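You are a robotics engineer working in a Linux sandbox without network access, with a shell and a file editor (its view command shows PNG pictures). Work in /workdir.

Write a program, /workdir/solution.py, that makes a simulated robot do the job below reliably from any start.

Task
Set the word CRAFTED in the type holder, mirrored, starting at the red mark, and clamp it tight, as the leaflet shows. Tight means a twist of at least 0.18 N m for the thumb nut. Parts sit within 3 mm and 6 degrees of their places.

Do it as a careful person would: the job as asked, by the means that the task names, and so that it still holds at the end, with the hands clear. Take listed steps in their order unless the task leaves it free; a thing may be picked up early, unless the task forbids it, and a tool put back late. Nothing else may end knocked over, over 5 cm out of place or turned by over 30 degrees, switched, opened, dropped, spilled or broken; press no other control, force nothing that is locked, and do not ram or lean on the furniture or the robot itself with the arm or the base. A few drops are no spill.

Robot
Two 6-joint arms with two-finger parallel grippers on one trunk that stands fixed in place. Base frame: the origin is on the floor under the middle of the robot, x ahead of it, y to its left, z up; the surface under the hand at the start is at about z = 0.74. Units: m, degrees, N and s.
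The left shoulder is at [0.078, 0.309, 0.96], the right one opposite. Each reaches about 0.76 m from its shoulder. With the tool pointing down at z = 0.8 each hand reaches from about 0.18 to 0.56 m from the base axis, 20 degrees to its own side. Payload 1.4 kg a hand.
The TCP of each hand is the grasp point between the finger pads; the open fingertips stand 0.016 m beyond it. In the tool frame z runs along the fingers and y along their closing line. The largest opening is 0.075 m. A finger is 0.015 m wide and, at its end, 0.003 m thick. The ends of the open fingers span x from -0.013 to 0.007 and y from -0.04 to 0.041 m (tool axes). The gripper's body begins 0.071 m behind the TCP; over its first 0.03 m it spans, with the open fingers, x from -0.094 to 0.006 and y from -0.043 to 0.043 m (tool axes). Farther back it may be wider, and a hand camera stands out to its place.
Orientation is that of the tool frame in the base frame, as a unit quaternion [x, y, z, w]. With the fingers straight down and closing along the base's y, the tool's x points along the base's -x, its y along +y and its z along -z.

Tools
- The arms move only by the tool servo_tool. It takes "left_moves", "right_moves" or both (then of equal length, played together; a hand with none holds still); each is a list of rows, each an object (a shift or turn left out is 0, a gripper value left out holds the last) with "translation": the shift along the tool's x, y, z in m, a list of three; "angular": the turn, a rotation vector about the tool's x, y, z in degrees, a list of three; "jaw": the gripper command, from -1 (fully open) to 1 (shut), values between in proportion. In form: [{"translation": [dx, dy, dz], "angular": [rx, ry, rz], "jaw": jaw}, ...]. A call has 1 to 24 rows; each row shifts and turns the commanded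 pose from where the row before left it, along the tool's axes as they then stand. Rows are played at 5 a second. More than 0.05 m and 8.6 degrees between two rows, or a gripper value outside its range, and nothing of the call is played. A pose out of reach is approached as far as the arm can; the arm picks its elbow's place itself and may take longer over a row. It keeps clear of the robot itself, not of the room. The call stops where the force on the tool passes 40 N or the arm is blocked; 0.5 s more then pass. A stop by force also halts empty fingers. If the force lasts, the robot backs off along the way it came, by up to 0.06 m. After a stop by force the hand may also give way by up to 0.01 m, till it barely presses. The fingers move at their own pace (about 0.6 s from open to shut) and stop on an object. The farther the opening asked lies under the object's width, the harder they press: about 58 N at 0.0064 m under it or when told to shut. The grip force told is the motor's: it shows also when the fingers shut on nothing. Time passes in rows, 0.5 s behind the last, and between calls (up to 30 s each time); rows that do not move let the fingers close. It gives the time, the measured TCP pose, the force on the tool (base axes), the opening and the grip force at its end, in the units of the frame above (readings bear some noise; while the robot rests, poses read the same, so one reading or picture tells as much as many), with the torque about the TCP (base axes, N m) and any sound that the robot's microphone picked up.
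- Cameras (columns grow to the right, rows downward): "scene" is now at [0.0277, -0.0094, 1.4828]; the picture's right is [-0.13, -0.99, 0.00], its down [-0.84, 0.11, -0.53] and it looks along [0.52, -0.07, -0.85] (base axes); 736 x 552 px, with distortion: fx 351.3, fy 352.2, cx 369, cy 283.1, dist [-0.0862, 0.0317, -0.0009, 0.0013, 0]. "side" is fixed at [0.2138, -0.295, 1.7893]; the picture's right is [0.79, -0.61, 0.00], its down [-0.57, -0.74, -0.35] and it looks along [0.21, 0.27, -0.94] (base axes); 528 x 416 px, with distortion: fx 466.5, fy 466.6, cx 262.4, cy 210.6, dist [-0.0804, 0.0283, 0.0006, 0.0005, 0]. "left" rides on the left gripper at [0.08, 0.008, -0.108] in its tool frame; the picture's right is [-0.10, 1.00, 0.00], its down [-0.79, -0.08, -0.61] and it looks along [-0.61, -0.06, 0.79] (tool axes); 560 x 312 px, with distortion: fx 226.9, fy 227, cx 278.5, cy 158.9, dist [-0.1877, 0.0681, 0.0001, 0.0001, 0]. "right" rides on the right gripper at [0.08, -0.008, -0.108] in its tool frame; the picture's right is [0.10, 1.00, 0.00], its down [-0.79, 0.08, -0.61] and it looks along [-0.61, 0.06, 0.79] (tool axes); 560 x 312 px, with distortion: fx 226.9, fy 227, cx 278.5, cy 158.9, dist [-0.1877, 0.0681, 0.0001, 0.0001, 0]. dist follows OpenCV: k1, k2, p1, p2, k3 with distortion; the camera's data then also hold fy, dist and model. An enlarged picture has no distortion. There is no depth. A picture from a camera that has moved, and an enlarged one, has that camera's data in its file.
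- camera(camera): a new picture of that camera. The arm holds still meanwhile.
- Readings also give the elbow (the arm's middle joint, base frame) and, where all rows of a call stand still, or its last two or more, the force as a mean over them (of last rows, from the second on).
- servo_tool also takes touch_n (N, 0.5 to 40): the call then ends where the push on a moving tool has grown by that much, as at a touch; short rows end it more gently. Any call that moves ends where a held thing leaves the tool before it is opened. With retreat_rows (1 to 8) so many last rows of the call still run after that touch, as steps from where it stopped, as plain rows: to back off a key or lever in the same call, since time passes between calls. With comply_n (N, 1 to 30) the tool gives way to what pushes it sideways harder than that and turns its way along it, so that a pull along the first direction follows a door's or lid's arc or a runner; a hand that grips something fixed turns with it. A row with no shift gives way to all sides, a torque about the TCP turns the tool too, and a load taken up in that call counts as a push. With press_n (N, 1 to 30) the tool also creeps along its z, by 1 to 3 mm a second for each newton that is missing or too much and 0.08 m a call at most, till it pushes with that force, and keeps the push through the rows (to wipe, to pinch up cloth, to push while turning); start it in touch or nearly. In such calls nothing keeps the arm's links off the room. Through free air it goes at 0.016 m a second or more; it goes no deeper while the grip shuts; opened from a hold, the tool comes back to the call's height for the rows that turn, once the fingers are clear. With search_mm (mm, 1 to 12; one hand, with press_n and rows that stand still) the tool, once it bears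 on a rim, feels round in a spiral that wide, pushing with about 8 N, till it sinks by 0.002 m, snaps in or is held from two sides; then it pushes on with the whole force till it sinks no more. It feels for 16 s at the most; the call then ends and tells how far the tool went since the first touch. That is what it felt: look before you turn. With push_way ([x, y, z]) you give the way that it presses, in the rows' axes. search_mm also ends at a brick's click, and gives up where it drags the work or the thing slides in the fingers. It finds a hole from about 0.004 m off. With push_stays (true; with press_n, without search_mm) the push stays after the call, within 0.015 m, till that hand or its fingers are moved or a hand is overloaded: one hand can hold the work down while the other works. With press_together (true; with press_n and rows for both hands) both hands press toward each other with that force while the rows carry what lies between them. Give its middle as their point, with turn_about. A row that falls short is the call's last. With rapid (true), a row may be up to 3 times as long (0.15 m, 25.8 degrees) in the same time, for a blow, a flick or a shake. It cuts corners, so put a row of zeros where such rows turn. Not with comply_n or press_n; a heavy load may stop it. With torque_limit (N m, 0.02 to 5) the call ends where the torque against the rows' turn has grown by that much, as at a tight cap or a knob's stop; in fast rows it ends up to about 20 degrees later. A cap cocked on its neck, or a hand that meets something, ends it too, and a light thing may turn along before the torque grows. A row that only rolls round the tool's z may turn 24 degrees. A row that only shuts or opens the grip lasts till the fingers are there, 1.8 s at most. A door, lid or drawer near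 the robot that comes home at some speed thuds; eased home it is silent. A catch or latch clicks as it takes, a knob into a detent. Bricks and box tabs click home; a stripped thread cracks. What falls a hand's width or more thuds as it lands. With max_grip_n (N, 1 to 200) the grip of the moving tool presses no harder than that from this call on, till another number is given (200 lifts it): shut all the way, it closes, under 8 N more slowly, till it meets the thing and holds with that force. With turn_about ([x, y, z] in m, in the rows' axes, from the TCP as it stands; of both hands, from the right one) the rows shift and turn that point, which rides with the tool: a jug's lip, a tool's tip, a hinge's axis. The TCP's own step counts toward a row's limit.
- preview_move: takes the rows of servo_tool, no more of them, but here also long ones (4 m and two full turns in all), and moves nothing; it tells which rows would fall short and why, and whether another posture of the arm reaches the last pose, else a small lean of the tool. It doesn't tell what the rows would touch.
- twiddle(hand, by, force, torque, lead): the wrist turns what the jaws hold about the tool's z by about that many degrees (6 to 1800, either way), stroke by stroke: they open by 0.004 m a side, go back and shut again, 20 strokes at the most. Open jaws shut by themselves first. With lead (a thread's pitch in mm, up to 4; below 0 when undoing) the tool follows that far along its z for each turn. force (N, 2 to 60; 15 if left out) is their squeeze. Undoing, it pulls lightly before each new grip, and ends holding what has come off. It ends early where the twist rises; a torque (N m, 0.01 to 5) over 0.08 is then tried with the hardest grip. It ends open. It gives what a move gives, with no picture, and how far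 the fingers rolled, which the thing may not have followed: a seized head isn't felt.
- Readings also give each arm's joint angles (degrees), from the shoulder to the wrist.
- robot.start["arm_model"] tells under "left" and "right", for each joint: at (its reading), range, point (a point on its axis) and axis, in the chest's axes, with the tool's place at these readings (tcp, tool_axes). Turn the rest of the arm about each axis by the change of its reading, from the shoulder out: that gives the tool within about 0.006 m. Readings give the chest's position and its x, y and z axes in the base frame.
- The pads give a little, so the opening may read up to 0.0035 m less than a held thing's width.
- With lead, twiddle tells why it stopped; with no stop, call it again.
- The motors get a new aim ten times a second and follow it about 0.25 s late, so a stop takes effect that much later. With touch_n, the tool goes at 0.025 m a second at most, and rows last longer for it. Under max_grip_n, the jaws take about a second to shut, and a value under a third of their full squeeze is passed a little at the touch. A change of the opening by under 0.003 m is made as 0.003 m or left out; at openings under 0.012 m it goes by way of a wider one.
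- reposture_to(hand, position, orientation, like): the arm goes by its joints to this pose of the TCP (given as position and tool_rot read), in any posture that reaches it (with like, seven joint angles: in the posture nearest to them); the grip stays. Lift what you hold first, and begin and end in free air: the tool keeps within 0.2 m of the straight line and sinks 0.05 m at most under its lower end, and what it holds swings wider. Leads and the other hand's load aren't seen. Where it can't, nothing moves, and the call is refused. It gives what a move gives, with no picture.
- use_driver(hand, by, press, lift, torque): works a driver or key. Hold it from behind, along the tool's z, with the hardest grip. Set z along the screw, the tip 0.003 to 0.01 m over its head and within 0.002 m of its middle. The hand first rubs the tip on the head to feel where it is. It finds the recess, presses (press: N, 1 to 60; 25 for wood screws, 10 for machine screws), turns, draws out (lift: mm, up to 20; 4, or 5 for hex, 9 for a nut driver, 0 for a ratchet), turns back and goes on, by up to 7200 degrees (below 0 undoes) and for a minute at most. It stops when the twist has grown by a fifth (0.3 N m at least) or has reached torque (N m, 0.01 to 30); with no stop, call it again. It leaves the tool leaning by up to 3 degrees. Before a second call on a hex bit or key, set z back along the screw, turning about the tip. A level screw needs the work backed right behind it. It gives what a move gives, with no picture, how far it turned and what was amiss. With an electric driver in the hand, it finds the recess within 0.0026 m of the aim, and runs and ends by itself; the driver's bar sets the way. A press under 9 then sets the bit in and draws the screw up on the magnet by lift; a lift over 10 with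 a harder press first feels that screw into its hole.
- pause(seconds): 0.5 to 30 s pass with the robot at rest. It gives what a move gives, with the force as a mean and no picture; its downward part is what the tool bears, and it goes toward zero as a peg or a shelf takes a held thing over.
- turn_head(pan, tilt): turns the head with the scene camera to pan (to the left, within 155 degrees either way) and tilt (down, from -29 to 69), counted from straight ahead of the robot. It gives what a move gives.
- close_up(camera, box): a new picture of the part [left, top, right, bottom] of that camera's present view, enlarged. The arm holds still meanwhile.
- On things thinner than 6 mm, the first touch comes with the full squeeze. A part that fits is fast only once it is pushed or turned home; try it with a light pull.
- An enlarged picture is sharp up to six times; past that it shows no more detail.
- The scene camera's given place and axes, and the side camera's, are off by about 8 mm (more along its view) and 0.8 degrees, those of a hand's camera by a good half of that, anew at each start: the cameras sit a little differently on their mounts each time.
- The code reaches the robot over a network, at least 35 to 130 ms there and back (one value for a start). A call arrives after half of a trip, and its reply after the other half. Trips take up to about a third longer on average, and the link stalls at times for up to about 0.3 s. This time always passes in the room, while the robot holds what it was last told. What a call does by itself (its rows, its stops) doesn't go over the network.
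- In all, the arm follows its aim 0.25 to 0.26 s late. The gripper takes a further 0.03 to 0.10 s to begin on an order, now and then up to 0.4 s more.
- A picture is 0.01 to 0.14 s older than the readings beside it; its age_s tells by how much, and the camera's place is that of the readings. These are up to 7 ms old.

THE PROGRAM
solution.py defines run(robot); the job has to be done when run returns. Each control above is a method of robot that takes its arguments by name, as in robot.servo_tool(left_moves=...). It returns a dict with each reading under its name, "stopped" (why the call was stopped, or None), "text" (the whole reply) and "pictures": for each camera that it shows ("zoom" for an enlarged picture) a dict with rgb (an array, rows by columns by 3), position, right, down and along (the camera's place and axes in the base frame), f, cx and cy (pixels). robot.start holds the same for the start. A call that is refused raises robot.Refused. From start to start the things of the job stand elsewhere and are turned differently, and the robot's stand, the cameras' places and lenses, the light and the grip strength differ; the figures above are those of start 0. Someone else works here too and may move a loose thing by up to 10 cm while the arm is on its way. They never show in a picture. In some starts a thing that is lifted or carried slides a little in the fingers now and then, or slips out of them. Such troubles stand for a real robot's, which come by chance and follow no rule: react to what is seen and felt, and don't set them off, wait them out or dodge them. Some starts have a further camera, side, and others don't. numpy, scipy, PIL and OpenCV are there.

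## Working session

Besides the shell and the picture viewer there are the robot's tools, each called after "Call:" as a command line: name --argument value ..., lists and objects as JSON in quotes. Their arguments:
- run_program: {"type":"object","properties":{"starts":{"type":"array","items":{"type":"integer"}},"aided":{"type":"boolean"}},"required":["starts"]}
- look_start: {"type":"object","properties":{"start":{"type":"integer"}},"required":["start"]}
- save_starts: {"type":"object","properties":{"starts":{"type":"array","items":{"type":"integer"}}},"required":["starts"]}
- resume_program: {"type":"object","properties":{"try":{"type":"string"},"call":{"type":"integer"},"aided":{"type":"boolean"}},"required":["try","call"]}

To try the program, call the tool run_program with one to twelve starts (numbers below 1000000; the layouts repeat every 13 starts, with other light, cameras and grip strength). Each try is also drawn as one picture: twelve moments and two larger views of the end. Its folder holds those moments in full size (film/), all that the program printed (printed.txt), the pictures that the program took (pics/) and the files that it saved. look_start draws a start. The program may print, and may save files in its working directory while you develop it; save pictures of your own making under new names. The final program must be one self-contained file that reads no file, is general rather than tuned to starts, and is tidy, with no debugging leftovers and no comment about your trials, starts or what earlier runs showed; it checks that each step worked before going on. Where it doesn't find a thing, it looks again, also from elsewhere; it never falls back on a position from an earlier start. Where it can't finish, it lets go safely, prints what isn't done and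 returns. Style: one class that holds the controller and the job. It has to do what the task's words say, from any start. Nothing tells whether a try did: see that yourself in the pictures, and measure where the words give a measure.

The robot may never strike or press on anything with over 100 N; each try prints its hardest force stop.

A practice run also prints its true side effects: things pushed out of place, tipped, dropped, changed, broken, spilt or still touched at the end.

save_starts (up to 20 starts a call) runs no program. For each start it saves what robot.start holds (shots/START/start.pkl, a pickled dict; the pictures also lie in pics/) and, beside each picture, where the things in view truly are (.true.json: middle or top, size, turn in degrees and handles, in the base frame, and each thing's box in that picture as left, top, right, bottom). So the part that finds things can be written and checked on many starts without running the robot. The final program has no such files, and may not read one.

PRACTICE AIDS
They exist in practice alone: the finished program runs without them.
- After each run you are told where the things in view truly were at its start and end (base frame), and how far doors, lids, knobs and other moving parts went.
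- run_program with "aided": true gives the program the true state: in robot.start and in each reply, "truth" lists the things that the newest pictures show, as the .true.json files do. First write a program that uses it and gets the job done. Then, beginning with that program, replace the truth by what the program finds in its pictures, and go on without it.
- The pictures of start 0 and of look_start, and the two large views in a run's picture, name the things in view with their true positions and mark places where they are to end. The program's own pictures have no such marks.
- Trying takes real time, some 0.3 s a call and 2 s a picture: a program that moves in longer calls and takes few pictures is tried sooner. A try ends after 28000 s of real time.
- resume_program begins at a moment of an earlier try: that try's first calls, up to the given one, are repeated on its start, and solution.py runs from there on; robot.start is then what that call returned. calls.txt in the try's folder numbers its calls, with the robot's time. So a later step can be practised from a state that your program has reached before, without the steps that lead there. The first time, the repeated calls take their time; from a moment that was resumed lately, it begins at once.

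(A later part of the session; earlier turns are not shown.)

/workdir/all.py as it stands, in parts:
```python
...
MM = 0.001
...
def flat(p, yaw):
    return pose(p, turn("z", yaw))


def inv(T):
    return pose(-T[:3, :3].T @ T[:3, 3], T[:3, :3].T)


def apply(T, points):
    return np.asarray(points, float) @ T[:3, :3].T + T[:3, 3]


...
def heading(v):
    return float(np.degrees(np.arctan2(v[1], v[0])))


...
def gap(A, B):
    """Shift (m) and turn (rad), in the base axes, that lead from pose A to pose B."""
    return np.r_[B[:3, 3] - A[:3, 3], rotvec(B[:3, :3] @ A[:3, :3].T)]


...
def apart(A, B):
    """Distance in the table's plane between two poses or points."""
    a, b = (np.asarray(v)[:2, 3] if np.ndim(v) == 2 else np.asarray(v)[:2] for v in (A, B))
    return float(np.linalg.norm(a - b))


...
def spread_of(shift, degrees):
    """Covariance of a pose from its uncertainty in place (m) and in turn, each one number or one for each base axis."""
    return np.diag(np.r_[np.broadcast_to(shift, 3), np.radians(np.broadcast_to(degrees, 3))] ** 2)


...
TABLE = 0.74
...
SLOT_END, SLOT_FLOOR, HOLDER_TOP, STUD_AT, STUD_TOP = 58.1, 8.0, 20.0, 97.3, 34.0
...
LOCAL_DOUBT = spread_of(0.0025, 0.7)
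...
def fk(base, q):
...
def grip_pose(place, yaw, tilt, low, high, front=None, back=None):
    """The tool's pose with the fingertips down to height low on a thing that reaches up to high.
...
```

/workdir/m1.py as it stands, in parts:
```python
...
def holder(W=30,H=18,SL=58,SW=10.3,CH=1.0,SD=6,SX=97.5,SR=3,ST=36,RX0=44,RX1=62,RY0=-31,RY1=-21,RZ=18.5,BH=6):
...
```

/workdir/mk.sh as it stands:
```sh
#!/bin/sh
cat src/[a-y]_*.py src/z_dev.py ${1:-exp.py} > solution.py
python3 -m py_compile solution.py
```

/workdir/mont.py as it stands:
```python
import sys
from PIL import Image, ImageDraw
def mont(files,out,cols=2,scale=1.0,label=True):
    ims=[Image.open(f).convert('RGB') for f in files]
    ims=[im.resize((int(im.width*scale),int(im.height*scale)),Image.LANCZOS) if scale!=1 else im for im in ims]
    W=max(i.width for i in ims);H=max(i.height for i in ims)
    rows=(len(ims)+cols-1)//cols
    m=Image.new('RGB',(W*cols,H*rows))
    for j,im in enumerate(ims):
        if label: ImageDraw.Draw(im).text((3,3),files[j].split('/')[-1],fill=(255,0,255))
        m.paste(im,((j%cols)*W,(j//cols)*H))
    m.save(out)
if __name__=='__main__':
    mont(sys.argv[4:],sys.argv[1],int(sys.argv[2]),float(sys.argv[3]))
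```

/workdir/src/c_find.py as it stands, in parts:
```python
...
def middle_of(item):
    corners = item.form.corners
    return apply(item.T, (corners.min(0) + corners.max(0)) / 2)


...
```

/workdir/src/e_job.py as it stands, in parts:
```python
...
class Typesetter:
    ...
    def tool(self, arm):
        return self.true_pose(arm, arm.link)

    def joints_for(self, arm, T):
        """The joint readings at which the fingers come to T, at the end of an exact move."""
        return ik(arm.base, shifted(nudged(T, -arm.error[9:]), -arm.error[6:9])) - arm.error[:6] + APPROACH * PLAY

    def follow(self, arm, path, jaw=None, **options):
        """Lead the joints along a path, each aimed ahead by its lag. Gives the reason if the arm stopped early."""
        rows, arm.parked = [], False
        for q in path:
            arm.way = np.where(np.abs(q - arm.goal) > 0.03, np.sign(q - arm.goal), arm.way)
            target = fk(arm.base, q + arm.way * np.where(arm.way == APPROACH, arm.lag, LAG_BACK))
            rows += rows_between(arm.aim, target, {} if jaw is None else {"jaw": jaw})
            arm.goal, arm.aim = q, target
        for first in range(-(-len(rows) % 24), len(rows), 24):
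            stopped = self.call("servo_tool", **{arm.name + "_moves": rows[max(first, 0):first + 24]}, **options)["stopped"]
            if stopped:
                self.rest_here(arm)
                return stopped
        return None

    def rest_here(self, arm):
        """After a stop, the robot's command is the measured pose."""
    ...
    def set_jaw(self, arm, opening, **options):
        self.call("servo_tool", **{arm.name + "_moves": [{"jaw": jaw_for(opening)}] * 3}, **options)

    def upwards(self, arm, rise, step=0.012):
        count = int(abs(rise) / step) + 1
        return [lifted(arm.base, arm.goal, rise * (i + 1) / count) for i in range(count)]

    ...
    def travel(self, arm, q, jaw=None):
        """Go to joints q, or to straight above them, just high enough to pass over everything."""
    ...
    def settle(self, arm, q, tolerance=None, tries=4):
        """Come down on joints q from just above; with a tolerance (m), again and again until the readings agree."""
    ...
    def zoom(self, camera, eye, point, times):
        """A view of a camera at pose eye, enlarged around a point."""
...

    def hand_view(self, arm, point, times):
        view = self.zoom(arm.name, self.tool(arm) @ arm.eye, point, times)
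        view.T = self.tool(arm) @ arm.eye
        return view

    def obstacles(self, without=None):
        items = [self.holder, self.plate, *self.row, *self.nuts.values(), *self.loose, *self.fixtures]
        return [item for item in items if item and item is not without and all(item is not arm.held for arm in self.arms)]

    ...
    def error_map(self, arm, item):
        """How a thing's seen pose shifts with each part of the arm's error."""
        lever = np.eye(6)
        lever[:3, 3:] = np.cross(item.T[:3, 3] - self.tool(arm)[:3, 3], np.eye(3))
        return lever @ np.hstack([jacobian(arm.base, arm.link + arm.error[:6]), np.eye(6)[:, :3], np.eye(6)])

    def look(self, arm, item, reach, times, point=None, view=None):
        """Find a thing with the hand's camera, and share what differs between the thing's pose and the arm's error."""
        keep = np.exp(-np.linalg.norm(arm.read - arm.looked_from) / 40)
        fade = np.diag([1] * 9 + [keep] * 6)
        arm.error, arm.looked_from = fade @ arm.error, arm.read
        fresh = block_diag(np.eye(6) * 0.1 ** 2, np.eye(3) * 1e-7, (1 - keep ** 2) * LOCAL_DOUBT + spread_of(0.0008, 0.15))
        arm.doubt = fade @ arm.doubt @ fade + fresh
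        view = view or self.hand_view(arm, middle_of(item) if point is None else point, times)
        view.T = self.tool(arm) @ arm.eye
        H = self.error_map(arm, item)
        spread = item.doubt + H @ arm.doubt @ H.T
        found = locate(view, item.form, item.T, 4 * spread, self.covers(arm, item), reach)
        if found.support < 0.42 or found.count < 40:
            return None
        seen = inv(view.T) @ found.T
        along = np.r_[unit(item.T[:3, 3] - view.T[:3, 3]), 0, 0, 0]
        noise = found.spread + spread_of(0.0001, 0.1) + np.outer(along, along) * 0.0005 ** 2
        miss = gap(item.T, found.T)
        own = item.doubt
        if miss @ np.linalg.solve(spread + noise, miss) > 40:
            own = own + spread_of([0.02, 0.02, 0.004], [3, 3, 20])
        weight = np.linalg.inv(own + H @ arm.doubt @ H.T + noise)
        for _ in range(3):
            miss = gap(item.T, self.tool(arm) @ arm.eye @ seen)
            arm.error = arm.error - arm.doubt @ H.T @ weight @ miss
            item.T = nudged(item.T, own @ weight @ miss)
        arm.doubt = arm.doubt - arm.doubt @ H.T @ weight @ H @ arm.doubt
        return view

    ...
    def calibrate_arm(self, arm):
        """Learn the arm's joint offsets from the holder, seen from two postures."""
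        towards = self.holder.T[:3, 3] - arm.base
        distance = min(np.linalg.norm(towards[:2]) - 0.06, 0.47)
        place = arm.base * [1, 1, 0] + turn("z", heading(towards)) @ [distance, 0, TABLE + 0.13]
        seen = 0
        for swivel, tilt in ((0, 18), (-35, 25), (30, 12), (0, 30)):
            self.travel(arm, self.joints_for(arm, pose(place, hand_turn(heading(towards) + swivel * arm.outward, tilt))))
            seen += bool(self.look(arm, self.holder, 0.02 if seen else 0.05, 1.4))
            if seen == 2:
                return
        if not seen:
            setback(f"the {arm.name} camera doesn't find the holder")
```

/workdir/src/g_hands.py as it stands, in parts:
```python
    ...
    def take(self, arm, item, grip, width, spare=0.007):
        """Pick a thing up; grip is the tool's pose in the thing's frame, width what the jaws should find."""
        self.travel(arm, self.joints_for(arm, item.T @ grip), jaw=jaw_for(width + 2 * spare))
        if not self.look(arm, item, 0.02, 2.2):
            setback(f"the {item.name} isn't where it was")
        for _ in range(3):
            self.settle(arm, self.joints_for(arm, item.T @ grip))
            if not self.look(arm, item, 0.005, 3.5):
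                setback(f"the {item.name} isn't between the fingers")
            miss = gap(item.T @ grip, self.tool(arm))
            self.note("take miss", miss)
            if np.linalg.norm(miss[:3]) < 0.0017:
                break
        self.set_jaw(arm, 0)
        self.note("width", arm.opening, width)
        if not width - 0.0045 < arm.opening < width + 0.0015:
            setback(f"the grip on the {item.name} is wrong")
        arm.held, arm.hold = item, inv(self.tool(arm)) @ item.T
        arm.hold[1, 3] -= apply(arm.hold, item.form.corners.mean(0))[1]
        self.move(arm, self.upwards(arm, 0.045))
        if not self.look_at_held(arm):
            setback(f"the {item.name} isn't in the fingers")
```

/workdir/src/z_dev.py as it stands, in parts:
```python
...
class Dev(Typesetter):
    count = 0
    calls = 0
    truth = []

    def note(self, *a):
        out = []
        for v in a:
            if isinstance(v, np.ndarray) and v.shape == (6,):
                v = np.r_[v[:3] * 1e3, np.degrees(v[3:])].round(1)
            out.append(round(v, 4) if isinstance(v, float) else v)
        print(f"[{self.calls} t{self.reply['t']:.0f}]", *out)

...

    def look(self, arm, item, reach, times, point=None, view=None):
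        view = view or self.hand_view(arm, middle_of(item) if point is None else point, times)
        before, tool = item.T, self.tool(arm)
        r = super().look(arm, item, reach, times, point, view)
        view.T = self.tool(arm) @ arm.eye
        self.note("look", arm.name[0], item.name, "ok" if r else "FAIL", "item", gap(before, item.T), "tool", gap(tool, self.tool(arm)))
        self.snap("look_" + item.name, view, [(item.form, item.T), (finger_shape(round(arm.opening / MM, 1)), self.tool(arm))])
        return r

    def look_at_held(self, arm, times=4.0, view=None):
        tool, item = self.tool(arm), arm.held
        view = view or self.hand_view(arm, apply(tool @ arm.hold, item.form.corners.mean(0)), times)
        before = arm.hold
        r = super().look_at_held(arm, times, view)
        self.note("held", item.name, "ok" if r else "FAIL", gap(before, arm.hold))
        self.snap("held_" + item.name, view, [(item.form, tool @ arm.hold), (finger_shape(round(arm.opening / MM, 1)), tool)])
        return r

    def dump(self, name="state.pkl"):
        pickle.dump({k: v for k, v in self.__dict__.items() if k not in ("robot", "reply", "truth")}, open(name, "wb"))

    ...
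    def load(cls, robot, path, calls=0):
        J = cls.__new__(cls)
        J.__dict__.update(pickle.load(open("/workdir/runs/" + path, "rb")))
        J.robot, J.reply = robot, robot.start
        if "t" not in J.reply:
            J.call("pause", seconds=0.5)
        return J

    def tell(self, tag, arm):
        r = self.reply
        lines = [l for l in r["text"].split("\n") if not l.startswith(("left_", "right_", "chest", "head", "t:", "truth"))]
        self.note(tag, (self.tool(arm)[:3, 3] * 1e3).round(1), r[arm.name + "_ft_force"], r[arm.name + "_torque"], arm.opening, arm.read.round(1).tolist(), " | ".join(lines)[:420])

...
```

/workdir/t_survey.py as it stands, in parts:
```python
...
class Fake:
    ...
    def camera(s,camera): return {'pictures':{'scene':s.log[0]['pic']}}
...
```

Call:
resume_program --try "009_start0" --call 39 --aided true

```text
start 0: the program ran to its end; ended at 165 s after 16 calls; force stops 0; side effects: type nut1 is still touched; picture: runs/010_start0/film.png
truly, at the start (base frame, m): type holder middle [0.501, -0.076, 0.758], turned -95.0 degrees; brass letter c middle [0.577, 0.231, 0.761], turned -21.0 degrees; brass letter r middle [0.648, 0.182, 0.755], turned -161.0 degrees; brass letter a middle [0.408, 0.007, 0.755], turned 15.0 degrees; brass letter f middle [0.655, 0.124, 0.755], turned 46.0 degrees; brass letter t middle [0.56, 0.11, 0.761], turned 84.0 degrees; brass letter e middle [0.415, 0.222, 0.755], turned -82.0 degrees; brass letter d middle [0.593, 0.165, 0.761], turned -85.0 degrees; blank spacer middle [0.657, -0.394, 0.752], turned -180.0 degrees; clamp plate middle [0.575, -0.335, 0.756], turned -90.0 degrees; thumb nut middle [0.505, -0.33, 0.751], turned 90.0 degrees;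 thumb nut middle [0.384, -0.284, 0.745], turned -113.0 degrees; clamp plate board middle [0.54, -0.335, 0.747], turned -90.0 degrees; yellow duster middle [0.541, 0.434, 0.75], its own corners [[0.682, 0.357, 0.741], [0.617, 0.542, 0.741], [0.438, 0.536, 0.743], [0.431, 0.359, 0.741]], 58% lying open; brass letter p middle [0.487, 0.165, 0.761], turned 88.0 degrees; brass letter g middle [0.54, 0.165, 0.761], turned -95.0 degrees
truly, at the end (base frame, m): type holder middle [0.501, -0.076, 0.758], turned -95.0 degrees; brass letter c middle [0.577, 0.231, 0.761], turned -21.0 degrees; brass letter r middle [0.648, 0.182, 0.755], turned -161.0 degrees; brass letter a middle [0.408, 0.007, 0.755], turned 15.0 degrees; brass letter f middle [0.655, 0.124, 0.755], turned 46.0 degrees; brass letter t middle [0.56, 0.11, 0.761], turned 84.0 degrees; brass letter e middle [0.415, 0.222, 0.755], turned -82.0 degrees; brass letter d middle [0.593, 0.165, 0.761], turned -85.0 degrees; blank spacer middle [0.657, -0.394, 0.752], turned -180.0 degrees; clamp plate middle [0.575, -0.335, 0.756], turned -90.0 degrees; thumb nut middle [0.505, -0.33, 0.751], turned 90.0 degrees; thumb nut middle [0.493, -0.173, 0.777], turned 127.0 degrees; clamp plate board middle [0.54, -0.335, 0.747], turned -90.0 degrees; type holder leaflet middle [0.793, -0.041, 0.873], turned -94.0 degrees; brass letter p middle [0.487, 0.165, 0.761], turned 88.0 degrees; brass letter g middle [0.54, 0.165, 0.761], turned -95.0 degrees
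[39 t47] start [ 482.6 -163.8  793.6] [-1.8, 0.3, 2.1] [-0.08, 0.1, 0.06] 0.0245 [19.3, 51.8, 71.7, 51.8, 2.7, -40.9] 2.33 times; it has an f, cx and cy of its own
[40 t48] down [ 483.5 -163.5  790.7] [-2.7, -0.2, 2.2] [-0.08, 0.0, 0.05] 0.0245 [19.2, 52.2, 71.7, 51.3, 2.7, -40.7] right joints allow a turn about the tool's z of: [160.0, -70.0]
[41 t49] down [ 483.4 -163.5  790.5] [-2.5, -0.6, 3.0] [-0.04, 0.04, 0.06] 0.0245 [19.2, 52.2, 71.7, 51.2, 2.7, -40.7] right joints allow a turn about the tool's z of: [160.0, -70.0]
[42 t50] down [ 482.3 -163.8  786.2] [-5.0, -1.0, 3.9] [-0.07, 0.12, 0.06] 0.0244 [19.2, 52.7, 71.8, 51.1, 2.9, -40.6] right joints allow a turn about the tool's z of: [160.0, -70.0]
[43 t51] down [ 482.3 -163.8  786. ] [-5.9, -0.9, 5.4] [-0.05, 0.16, 0.05] 0.0244 [19.2, 52.7, 71.8, 51.0, 2.9, -40.6] right joints allow a turn about the tool's z of: [160.0, -70.0]
[44 t51] [('type holder', [0.5, -0.076, 0.758], -95.0, 0), ('thumb nut', [0.492, -0.173, 0.777], -111.0, 0)]
[45 t68] search [ 482.6 -162.3  785.2] [0.6, 1.4, 7.9] [-0.12, 0.03, -0.05] 0.0242 [19.0, 54.4, 68.9, 53.4, 3.0, -39.0] right joints allow a turn about the tool's z of: [160.0, -70.0] | the right tool went since the first touch: [0.0003, 0.0001, -0.0008]
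[46 t68] [('type holder', [0.501, -0.076, 0.758], -95.0, 0), ('thumb nut', [0.492, -0.173, 0.777], -109.0, 0)]
[47 t109] STOP twiddle the arm has no room for the strokes
[47 t109] twiddle [ 482.7 -157.9  777.7] [2.9, 0.4, 0.1] [-0.1, 0.06, 0.05] 0.0254 [10.1, 45.0, 90.0, 43.0, 5.2, 117.1] fingers rolled: 153.0 | strokes: 6 | stopped: the arm has no room for the strokes
[49 t109] [('type holder', [0.501, -0.076, 0.758], -95.0, 0), ('thumb nut', [0.492, -0.173, 0.777], 108.0, 0)]
[50 t137] STOP twiddle the arm has no room for the strokes
[50 t137] twiddle [ 485.6 -148.3  777.9] [3.7, 1.1, 1.1] [-0.01, 0.03, 0.08] 0.025 [10.2, 46.7, 87.7, 44.3, 8.4, 117.1] fingers rolled: 3.0 | strokes: 3 | stopped: the arm has no room for the strokes
[52 t137] [('type holder', [0.501, -0.076, 0.758], -95.0, 0), ('thumb nut', [0.493, -0.173, 0.777], 128.0, 0)]
[53 t165] STOP twiddle the arm has no room for the strokes
[53 t165] twiddle [ 488.4 -139.4  778.6] [7.2, 1.5, 0.6] [0.05, -0.07, 0.03] 0.024 [11.1, 49.1, 83.2, 47.5, 9.2, 113.0] fingers rolled: 3.0 | strokes: 3 | stopped: the arm has no room for the strokes
[55 t165] [('type holder', [0.501, -0.076, 0.758], -95.0, 0), ('thumb nut', [0.493, -0.173, 0.777], 127.0, 0)]
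```

```bash
cd /workdir; ls runs/010_start0; python3 mont.py pics/m.png 3 0.75 runs/010_start0/v*.jpg; cat runs/010_start0/calls.txt | cut -c1-150 | tail -5
```

```text
calls.txt
film
film.png
pics
printed.txt
solution.py
v0044_peek.jpg
v0046_peek.jpg
v0048_tw.jpg
v0049_peek.jpg
v0051_tw.jpg
v0052_peek.jpg
v0054_tw.jpg
v0055_peek.jpg
51 136.8 s close_up
52 136.9 s close_up
53 164.9 s twiddle
54 164.9 s close_up
55 165.0 s close_up
```

View /workdir/pics/m.png

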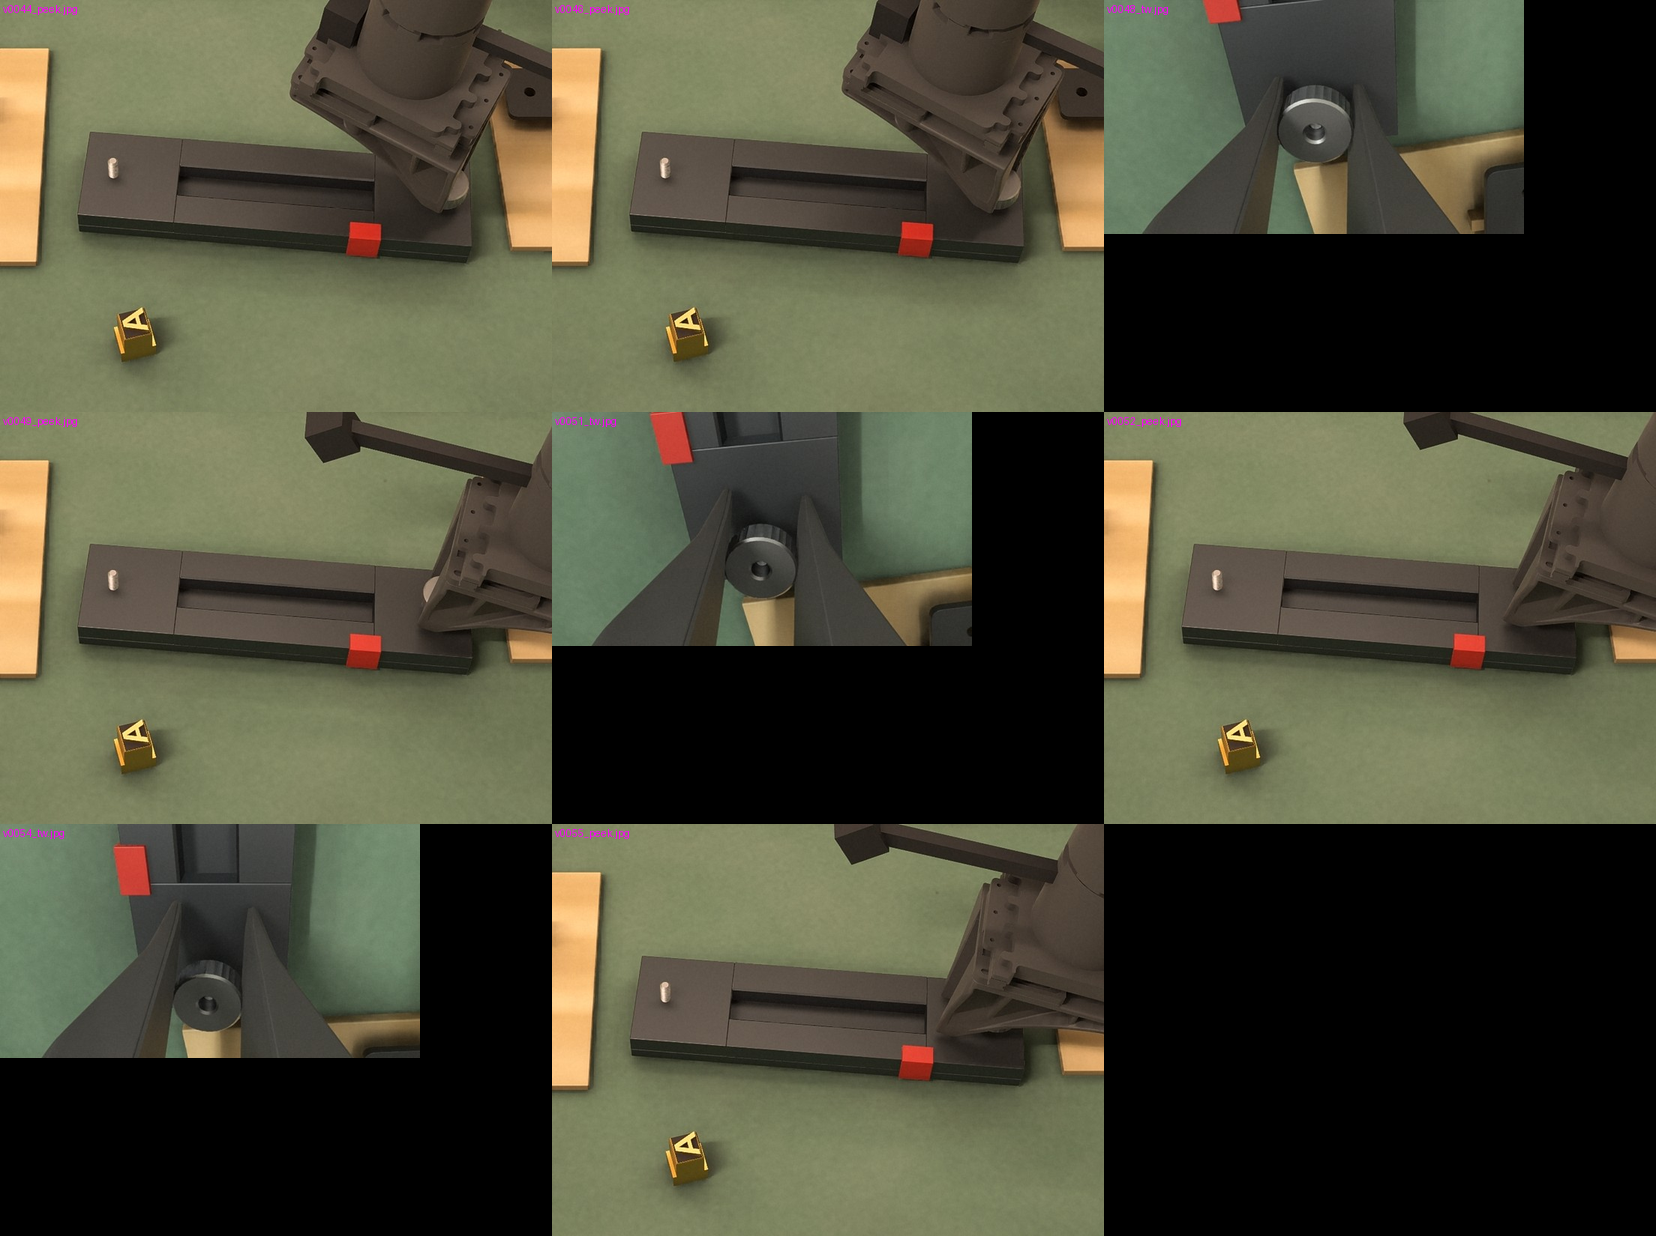

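```bash
cd /workdir && python3 - <<'EOF'
p='src/e_job.py';s=open(p).read()
old=s[s.index('    def look(self, arm, item'):s.index('        H = self.error_map(arm, item)')]
new='''    def glance(self, arm, point, times):
        """A new view of the hand's camera. What was known of the arm's error fades with the way it has come since the last."""
        keep = np.exp(-np.linalg.norm(arm.read - arm.looked_from) / 40)
        fade = np.diag([1] * 9 + [keep] * 6)
        arm.error, arm.looked_from = fade @ arm.error, arm.read
        fresh = block_diag(np.eye(6) * 0.1 ** 2, np.eye(3) * 1e-7, (1 - keep ** 2) * LOCAL_DOUBT + spread_of(0.0008, 0.15))
        arm.doubt = fade @ arm.doubt @ fade + fresh
        return self.zoom(arm.name, self.tool(arm) @ arm.eye, point, times)

    def look(self, arm, item, reach, view):
        """Find a thing in a view of the hand's camera, and share what differs between the thing's pose and the arm's error."""
        view.T = self.tool(arm) @ arm.eye
'''
s=s.replace(old,new)
s=s.replace('''        if found.support < 0.42 or found.count < 40:
            return None''','''        if found.support < 0.42 or found.count < 40:
            return False''')
s=s.replace('''        arm.doubt = arm.doubt - arm.doubt @ H.T @ weight @ H @ arm.doubt
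        return view''','''        arm.doubt = arm.doubt - arm.doubt @ H.T @ weight @ H @ arm.doubt
        return True''')
old=s[s.index('    def hand_view('):s.index('    def obstacles(')]
s=s.replace(old,'')
s=s.replace('''    def look_at_held(self, arm, times=4.0, view=None):''','''    def look_at_held(self, arm, view):''')
s=s.replace('''        view = view or self.hand_view(arm, apply(tool @ arm.hold, item.form.corners.mean(0)), times)
''','')
s=s.replace('''            return None
        arm.hold = inv(tool) @ found.T
        return view''','''            return False
        arm.hold = inv(tool) @ found.T
        return True''')
s=s.replace("seen += bool(self.look(arm, self.holder, 0.02 if seen else 0.05, 1.4))","seen += self.look(arm, self.holder, 0.02 if seen else 0.05, self.glance(arm, middle_of(self.holder), 1.4))")
open(p,'w').write(s)
p='src/g_hands.py';s=open(p).read()
s=s.replace("self.look(arm, item, 0.02, 2.2)","self.look(arm, item, 0.02, self.glance(arm, middle_of(item), 2.2))")
s=s.replace("self.look(arm, item, 0.005, 3.5)","self.look(arm, item, 0.005, self.glance(arm, middle_of(item), 3.5))")
s=s.replace("self.look_at_held(arm)","self.look_at_held(arm, self.glance(arm, self.tool(arm)[:3, 3], 3.5))")
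open(p,'w').write(s)
p='src/z_dev.py';s=open(p).read()
s=s.replace('''    def look(self, arm, item, reach, times, point=None, view=None):
        view = view or self.hand_view(arm, middle_of(item) if point is None else point, times)
''','''    def look(self, arm, item, reach, view):
''').replace("super().look(arm, item, reach, times, point, view)","super().look(arm, item, reach, view)")
s=s.replace("def look_at_held(self, arm, times=4.0, view=None)","def look_at_held(self, arm, view)").replace('''        view = view or self.hand_view(arm, apply(tool @ arm.hold, item.form.corners.mean(0)), times)
''','').replace("super().look_at_held(arm, times, view)","super().look_at_held(arm, view)")
s=s.replace('''"truth"))]''','''"truth")) and "allow a turn" not in l]''')
open(p,'w').write(s)
EOF
cat > exp.py <<'EOF'


def run(robot):
    J = Dev.load(robot, "009_start0/state.pkl")
    arm = J.arms[1]
    J.follow(arm, J.upwards(arm, -0.014, 0.002)); J.tell("down", arm)
    J.set_jaw(arm, 0.04)
    nut = arm.held; arm.held = None
    stud = apply(J.holder.T, [STUD_AT * MM, 0, 0])
    nut.T = flat([*stud[:2], TABLE + 0.0315], 0); nut.doubt = spread_of([0.0002, 0.0002, 0.003], 0.5)
    def at(yaw):
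        return J.joints_for(arm, grip_pose(stud, yaw, 15, nut.T[2, 3] + 0.003, nut.T[2, 3] + 0.011))
    a, b = 100, -70
    J.note(at(a).round().tolist(), at(b).round().tolist())
    J.travel(arm, at(a))
    for k in range(9):
        if k % 2 == 0:
            v = J.glance(arm, stud + [0, 0, 0.03], 2.2)
            J.look(arm, J.holder, 0.005, v); J.look(arm, nut, 0.004, v)
            J.note("nut z", (nut.T[2, 3] - J.holder.T[2, 3]) * 1e3, [(t["centre"], t["yaw"]) for t in J.truth if t["name"] in ("thumb nut", "type holder") and apart(t["centre"], stud) < 0.11])
        miss = gap(fk(arm.base, at(a)), fk(arm.base, arm.read)); J.note("miss", miss)
        if np.linalg.norm(miss[:3]) > 0.003:
            J.settle(arm, at(a))
        J.set_jaw(arm, 0, max_grip_n=25); J.tell("shut", arm)
        J.follow(arm, [at(y) for y in np.linspace(a, b, 23)[1:]], torque_limit=0.25); J.tell("turned", arm)
        J.set_jaw(arm, 0.042)
        y0 = heading(-J.tool(arm)[:3, 0])
        J.follow(arm, [at(y) for y in np.linspace(y0, a, 23)[1:]])
    J.dump()
EOF
sed -i 's/    def look(self, arm, item, reach, view):\n        before/XX/' src/z_dev.py; python3 - <<'EOF'
p='/workdir/src/z_dev.py';s=open(p).read()
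s=s.replace('''        self.note("look", arm.name[0]''','''        if self.loud or not r: self.note("look", arm.name[0]''').replace("    calls = 0\n","    calls = 0\n    loud = False\n")
open(p,'w').write(s)
EOF
./mk.sh
```

```text
(no output)
```

Call:
resume_program --try "009_start0" --call 39 --aided true

```text
start 0: the program ran to its end; ended at 204 s after 46 calls; force stops 0; side effects: none; picture: runs/011_start0/film.png
truly, at the start (base frame, m): type holder middle [0.501, -0.076, 0.758], turned -95.0 degrees; brass letter c middle [0.577, 0.231, 0.761], turned -21.0 degrees; brass letter r middle [0.648, 0.182, 0.755], turned -161.0 degrees; brass letter a middle [0.408, 0.007, 0.755], turned 15.0 degrees; brass letter f middle [0.655, 0.124, 0.755], turned 46.0 degrees; brass letter t middle [0.56, 0.11, 0.761], turned 84.0 degrees; brass letter e middle [0.415, 0.222, 0.755], turned -82.0 degrees; brass letter d middle [0.593, 0.165, 0.761], turned -85.0 degrees; blank spacer middle [0.657, -0.394, 0.752], turned -180.0 degrees; clamp plate middle [0.575, -0.335, 0.756], turned -90.0 degrees; thumb nut middle [0.505, -0.33, 0.751], turned 90.0 degrees; thumb nut middle [0.384, -0.284, 0.745], turned -113.0 degrees; clamp plate board middle [0.54, -0.335, 0.747], turned -90.0 degrees; yellow duster middle [0.541, 0.434, 0.75], its own corners [[0.682, 0.357, 0.741], [0.617, 0.542, 0.741], [0.438, 0.536, 0.743], [0.431, 0.359, 0.741]], 58% lying open; brass letter p middle [0.487, 0.165, 0.761], turned 88.0 degrees; brass letter g middle [0.54, 0.165, 0.761], turned -95.0 degrees
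truly, at the end (base frame, m): type holder middle [0.501, -0.076, 0.758], turned -95.0 degrees; brass letter c middle [0.577, 0.231, 0.761], turned -21.0 degrees; brass letter r middle [0.648, 0.182, 0.755], turned -161.0 degrees; brass letter a middle [0.408, 0.007, 0.755], turned 15.0 degrees; brass letter f middle [0.655, 0.124, 0.755], turned 46.0 degrees; brass letter t middle [0.56, 0.11, 0.761], turned 84.0 degrees; brass letter e middle [0.415, 0.222, 0.755], turned -82.0 degrees; brass letter d middle [0.593, 0.165, 0.761], turned -85.0 degrees; blank spacer middle [0.657, -0.394, 0.752], turned -180.0 degrees; clamp plate middle [0.575, -0.335, 0.756], turned -90.0 degrees; thumb nut middle [0.505, -0.33, 0.751], turned 90.0 degrees; thumb nut middle [0.492, -0.173, 0.773], turned 161.0 degrees; clamp plate board middle [0.54, -0.335, 0.747], turned -90.0 degrees; type holder leaflet middle [0.793, -0.041, 0.873], turned -94.0 degrees; brass letter p middle [0.487, 0.165, 0.761], turned 88.0 degrees; brass letter g middle [0.54, 0.165, 0.761], turned -95.0 degrees
[-7.1, -3.0, -0.5] [-0.04, -0.02, 0.11] 0.0246 [17.0, 47.5, 80.4, 49.7, -14.8, 84.5] 
[53 t88] nut z 29.4549 [([0.501, -0.076, 0.758], -95.0), ([0.492, -0.173, 0.777], -88.0)]
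[53 t88] miss [ 2.4  1.3  0.5  0.4 -0.4 -1.5]
[54 t91] shut [ 482.5 -165.9  788.4] [-7.5, -1.4, 1.3] [-0.11, -0.13, -0.03] 0.0247 [15.9, 47.5, 80.2, 49.9, 16.1, -84.5] 
[55 t98] turned [ 482.6 -164.6  787.9] [-6.5, -3.9, 1.3] [0.05, -0.03, 0.12] 0.0246 [16.9, 47.7, 80.0, 50.2, -14.9, 84.3] 
[57 t105] miss [ 0.3  0.3 -1.4 -0.   0.4 -1.5]
[58 t107] shut [ 482.3 -166.9  786.8] [-7.7, -0.8, 0.7] [-0.08, -0.2, -0.04] 0.025 [16.0, 48.1, 79.6, 50.4, 15.6, -84.5] 
[59 t113] turned [ 482.1 -163.4  786.6] [-5.2, -2.8, 0.5] [0.06, 0.04, 0.09] 0.025 [17.0, 48.3, 79.1, 51.2, -14.7, 85.4] 
[62 t120] nut z 28.3483 [([0.501, -0.076, 0.758], -95.0), ([0.492, -0.173, 0.776], -71.0)]
[62 t120] miss [ 0.7  1.3  0.1 -0.1  0.2 -1.2]
[63 t123] shut [ 482.3 -165.8  786.8] [-6.2, -0.5, 1.6] [-0.03, -0.12, -0.04] 0.0247 [16.1, 48.2, 79.4, 50.6, 15.7, -84.4] 
[64 t130] turned [ 482.4 -164.2  786.7] [-8.1, -4.1, 1.6] [0.14, -0.05, 0.04] 0.0245 [16.9, 48.4, 78.9, 51.3, -14.8, 84.8] 
[66 t137] miss [ 0.1  1.1 -0.9 -0.1  0.4 -1.5]
[67 t139] shut [ 482.5 -165.7  786.1] [-6.6, -1.0, 0.7] [-0.04, -0.15, 0.0] 0.0248 [16.1, 48.3, 79.3, 50.5, 15.7, -84.0] 
[68 t146] turned [ 482.2 -163.9  785.8] [-6.4, -4.2, 1.1] [0.07, 0.02, 0.07] 0.0247 [16.9, 48.5, 79.0, 51.1, -14.8, 84.7] 
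[71 t153] nut z 27.3509 [([0.501, -0.076, 0.758], -95.0), ([0.492, -0.173, 0.775], -49.0)]
[71 t153] miss [ 0.8  1.8  0.5 -0.2  0.4 -1.5]
[72 t155] shut [ 482.2 -165.4  786.8] [-7.9, -0.9, 1.4] [-0.04, -0.1, -0.06] 0.025 [16.2, 48.3, 79.2, 50.7, 15.6, -84.0] 
[73 t162] turned [ 482.5 -164.3  786.2] [-6.7, -3.7, 0.5] [0.09, 0.04, 0.06] 0.025 [16.9, 48.4, 79.1, 51.0, -14.8, 84.9] 
[75 t170] miss [ 1.2  2.7 -0.6 -0.1  0.5 -1.5]
[76 t172] shut [ 481.7 -164.5  785.8] [-7.9, -0.5, 0.6] [-0.06, -0.1, -0.09] 0.0246 [16.3, 48.5, 78.9, 50.9, 15.8, -83.9] 
[77 t178] turned [ 482.6 -165.   785.4] [-7.1, -4.2, -0.3] [0.12, -0.04, 0.02] 0.0245 [16.9, 48.6, 78.9, 51.2, -15.1, 85.3] 
[80 t185] nut z 26.4907 [([0.501, -0.076, 0.758], -95.0), ([0.492, -0.173, 0.774], -27.0)]
[80 t185] miss [ 0.6  3.4  0.3  0.1  0.4 -1.5]
[82 t192] shut [ 482.5 -163.7  784.8] [-1.8, -0.6, 3.1] [-0.07, -0.02, 0.07] 0.0248 [16.3, 48.4, 79.5, 50.0, 15.7, -83.6] 
[83 t197] turned [ 482.9 -165.3  784.9] [-7.0, -4.1, -0.1] [0.09, -0.07, 0.07] 0.0247 [17.0, 48.6, 79.1, 50.9, -15.4, 85.0]
```

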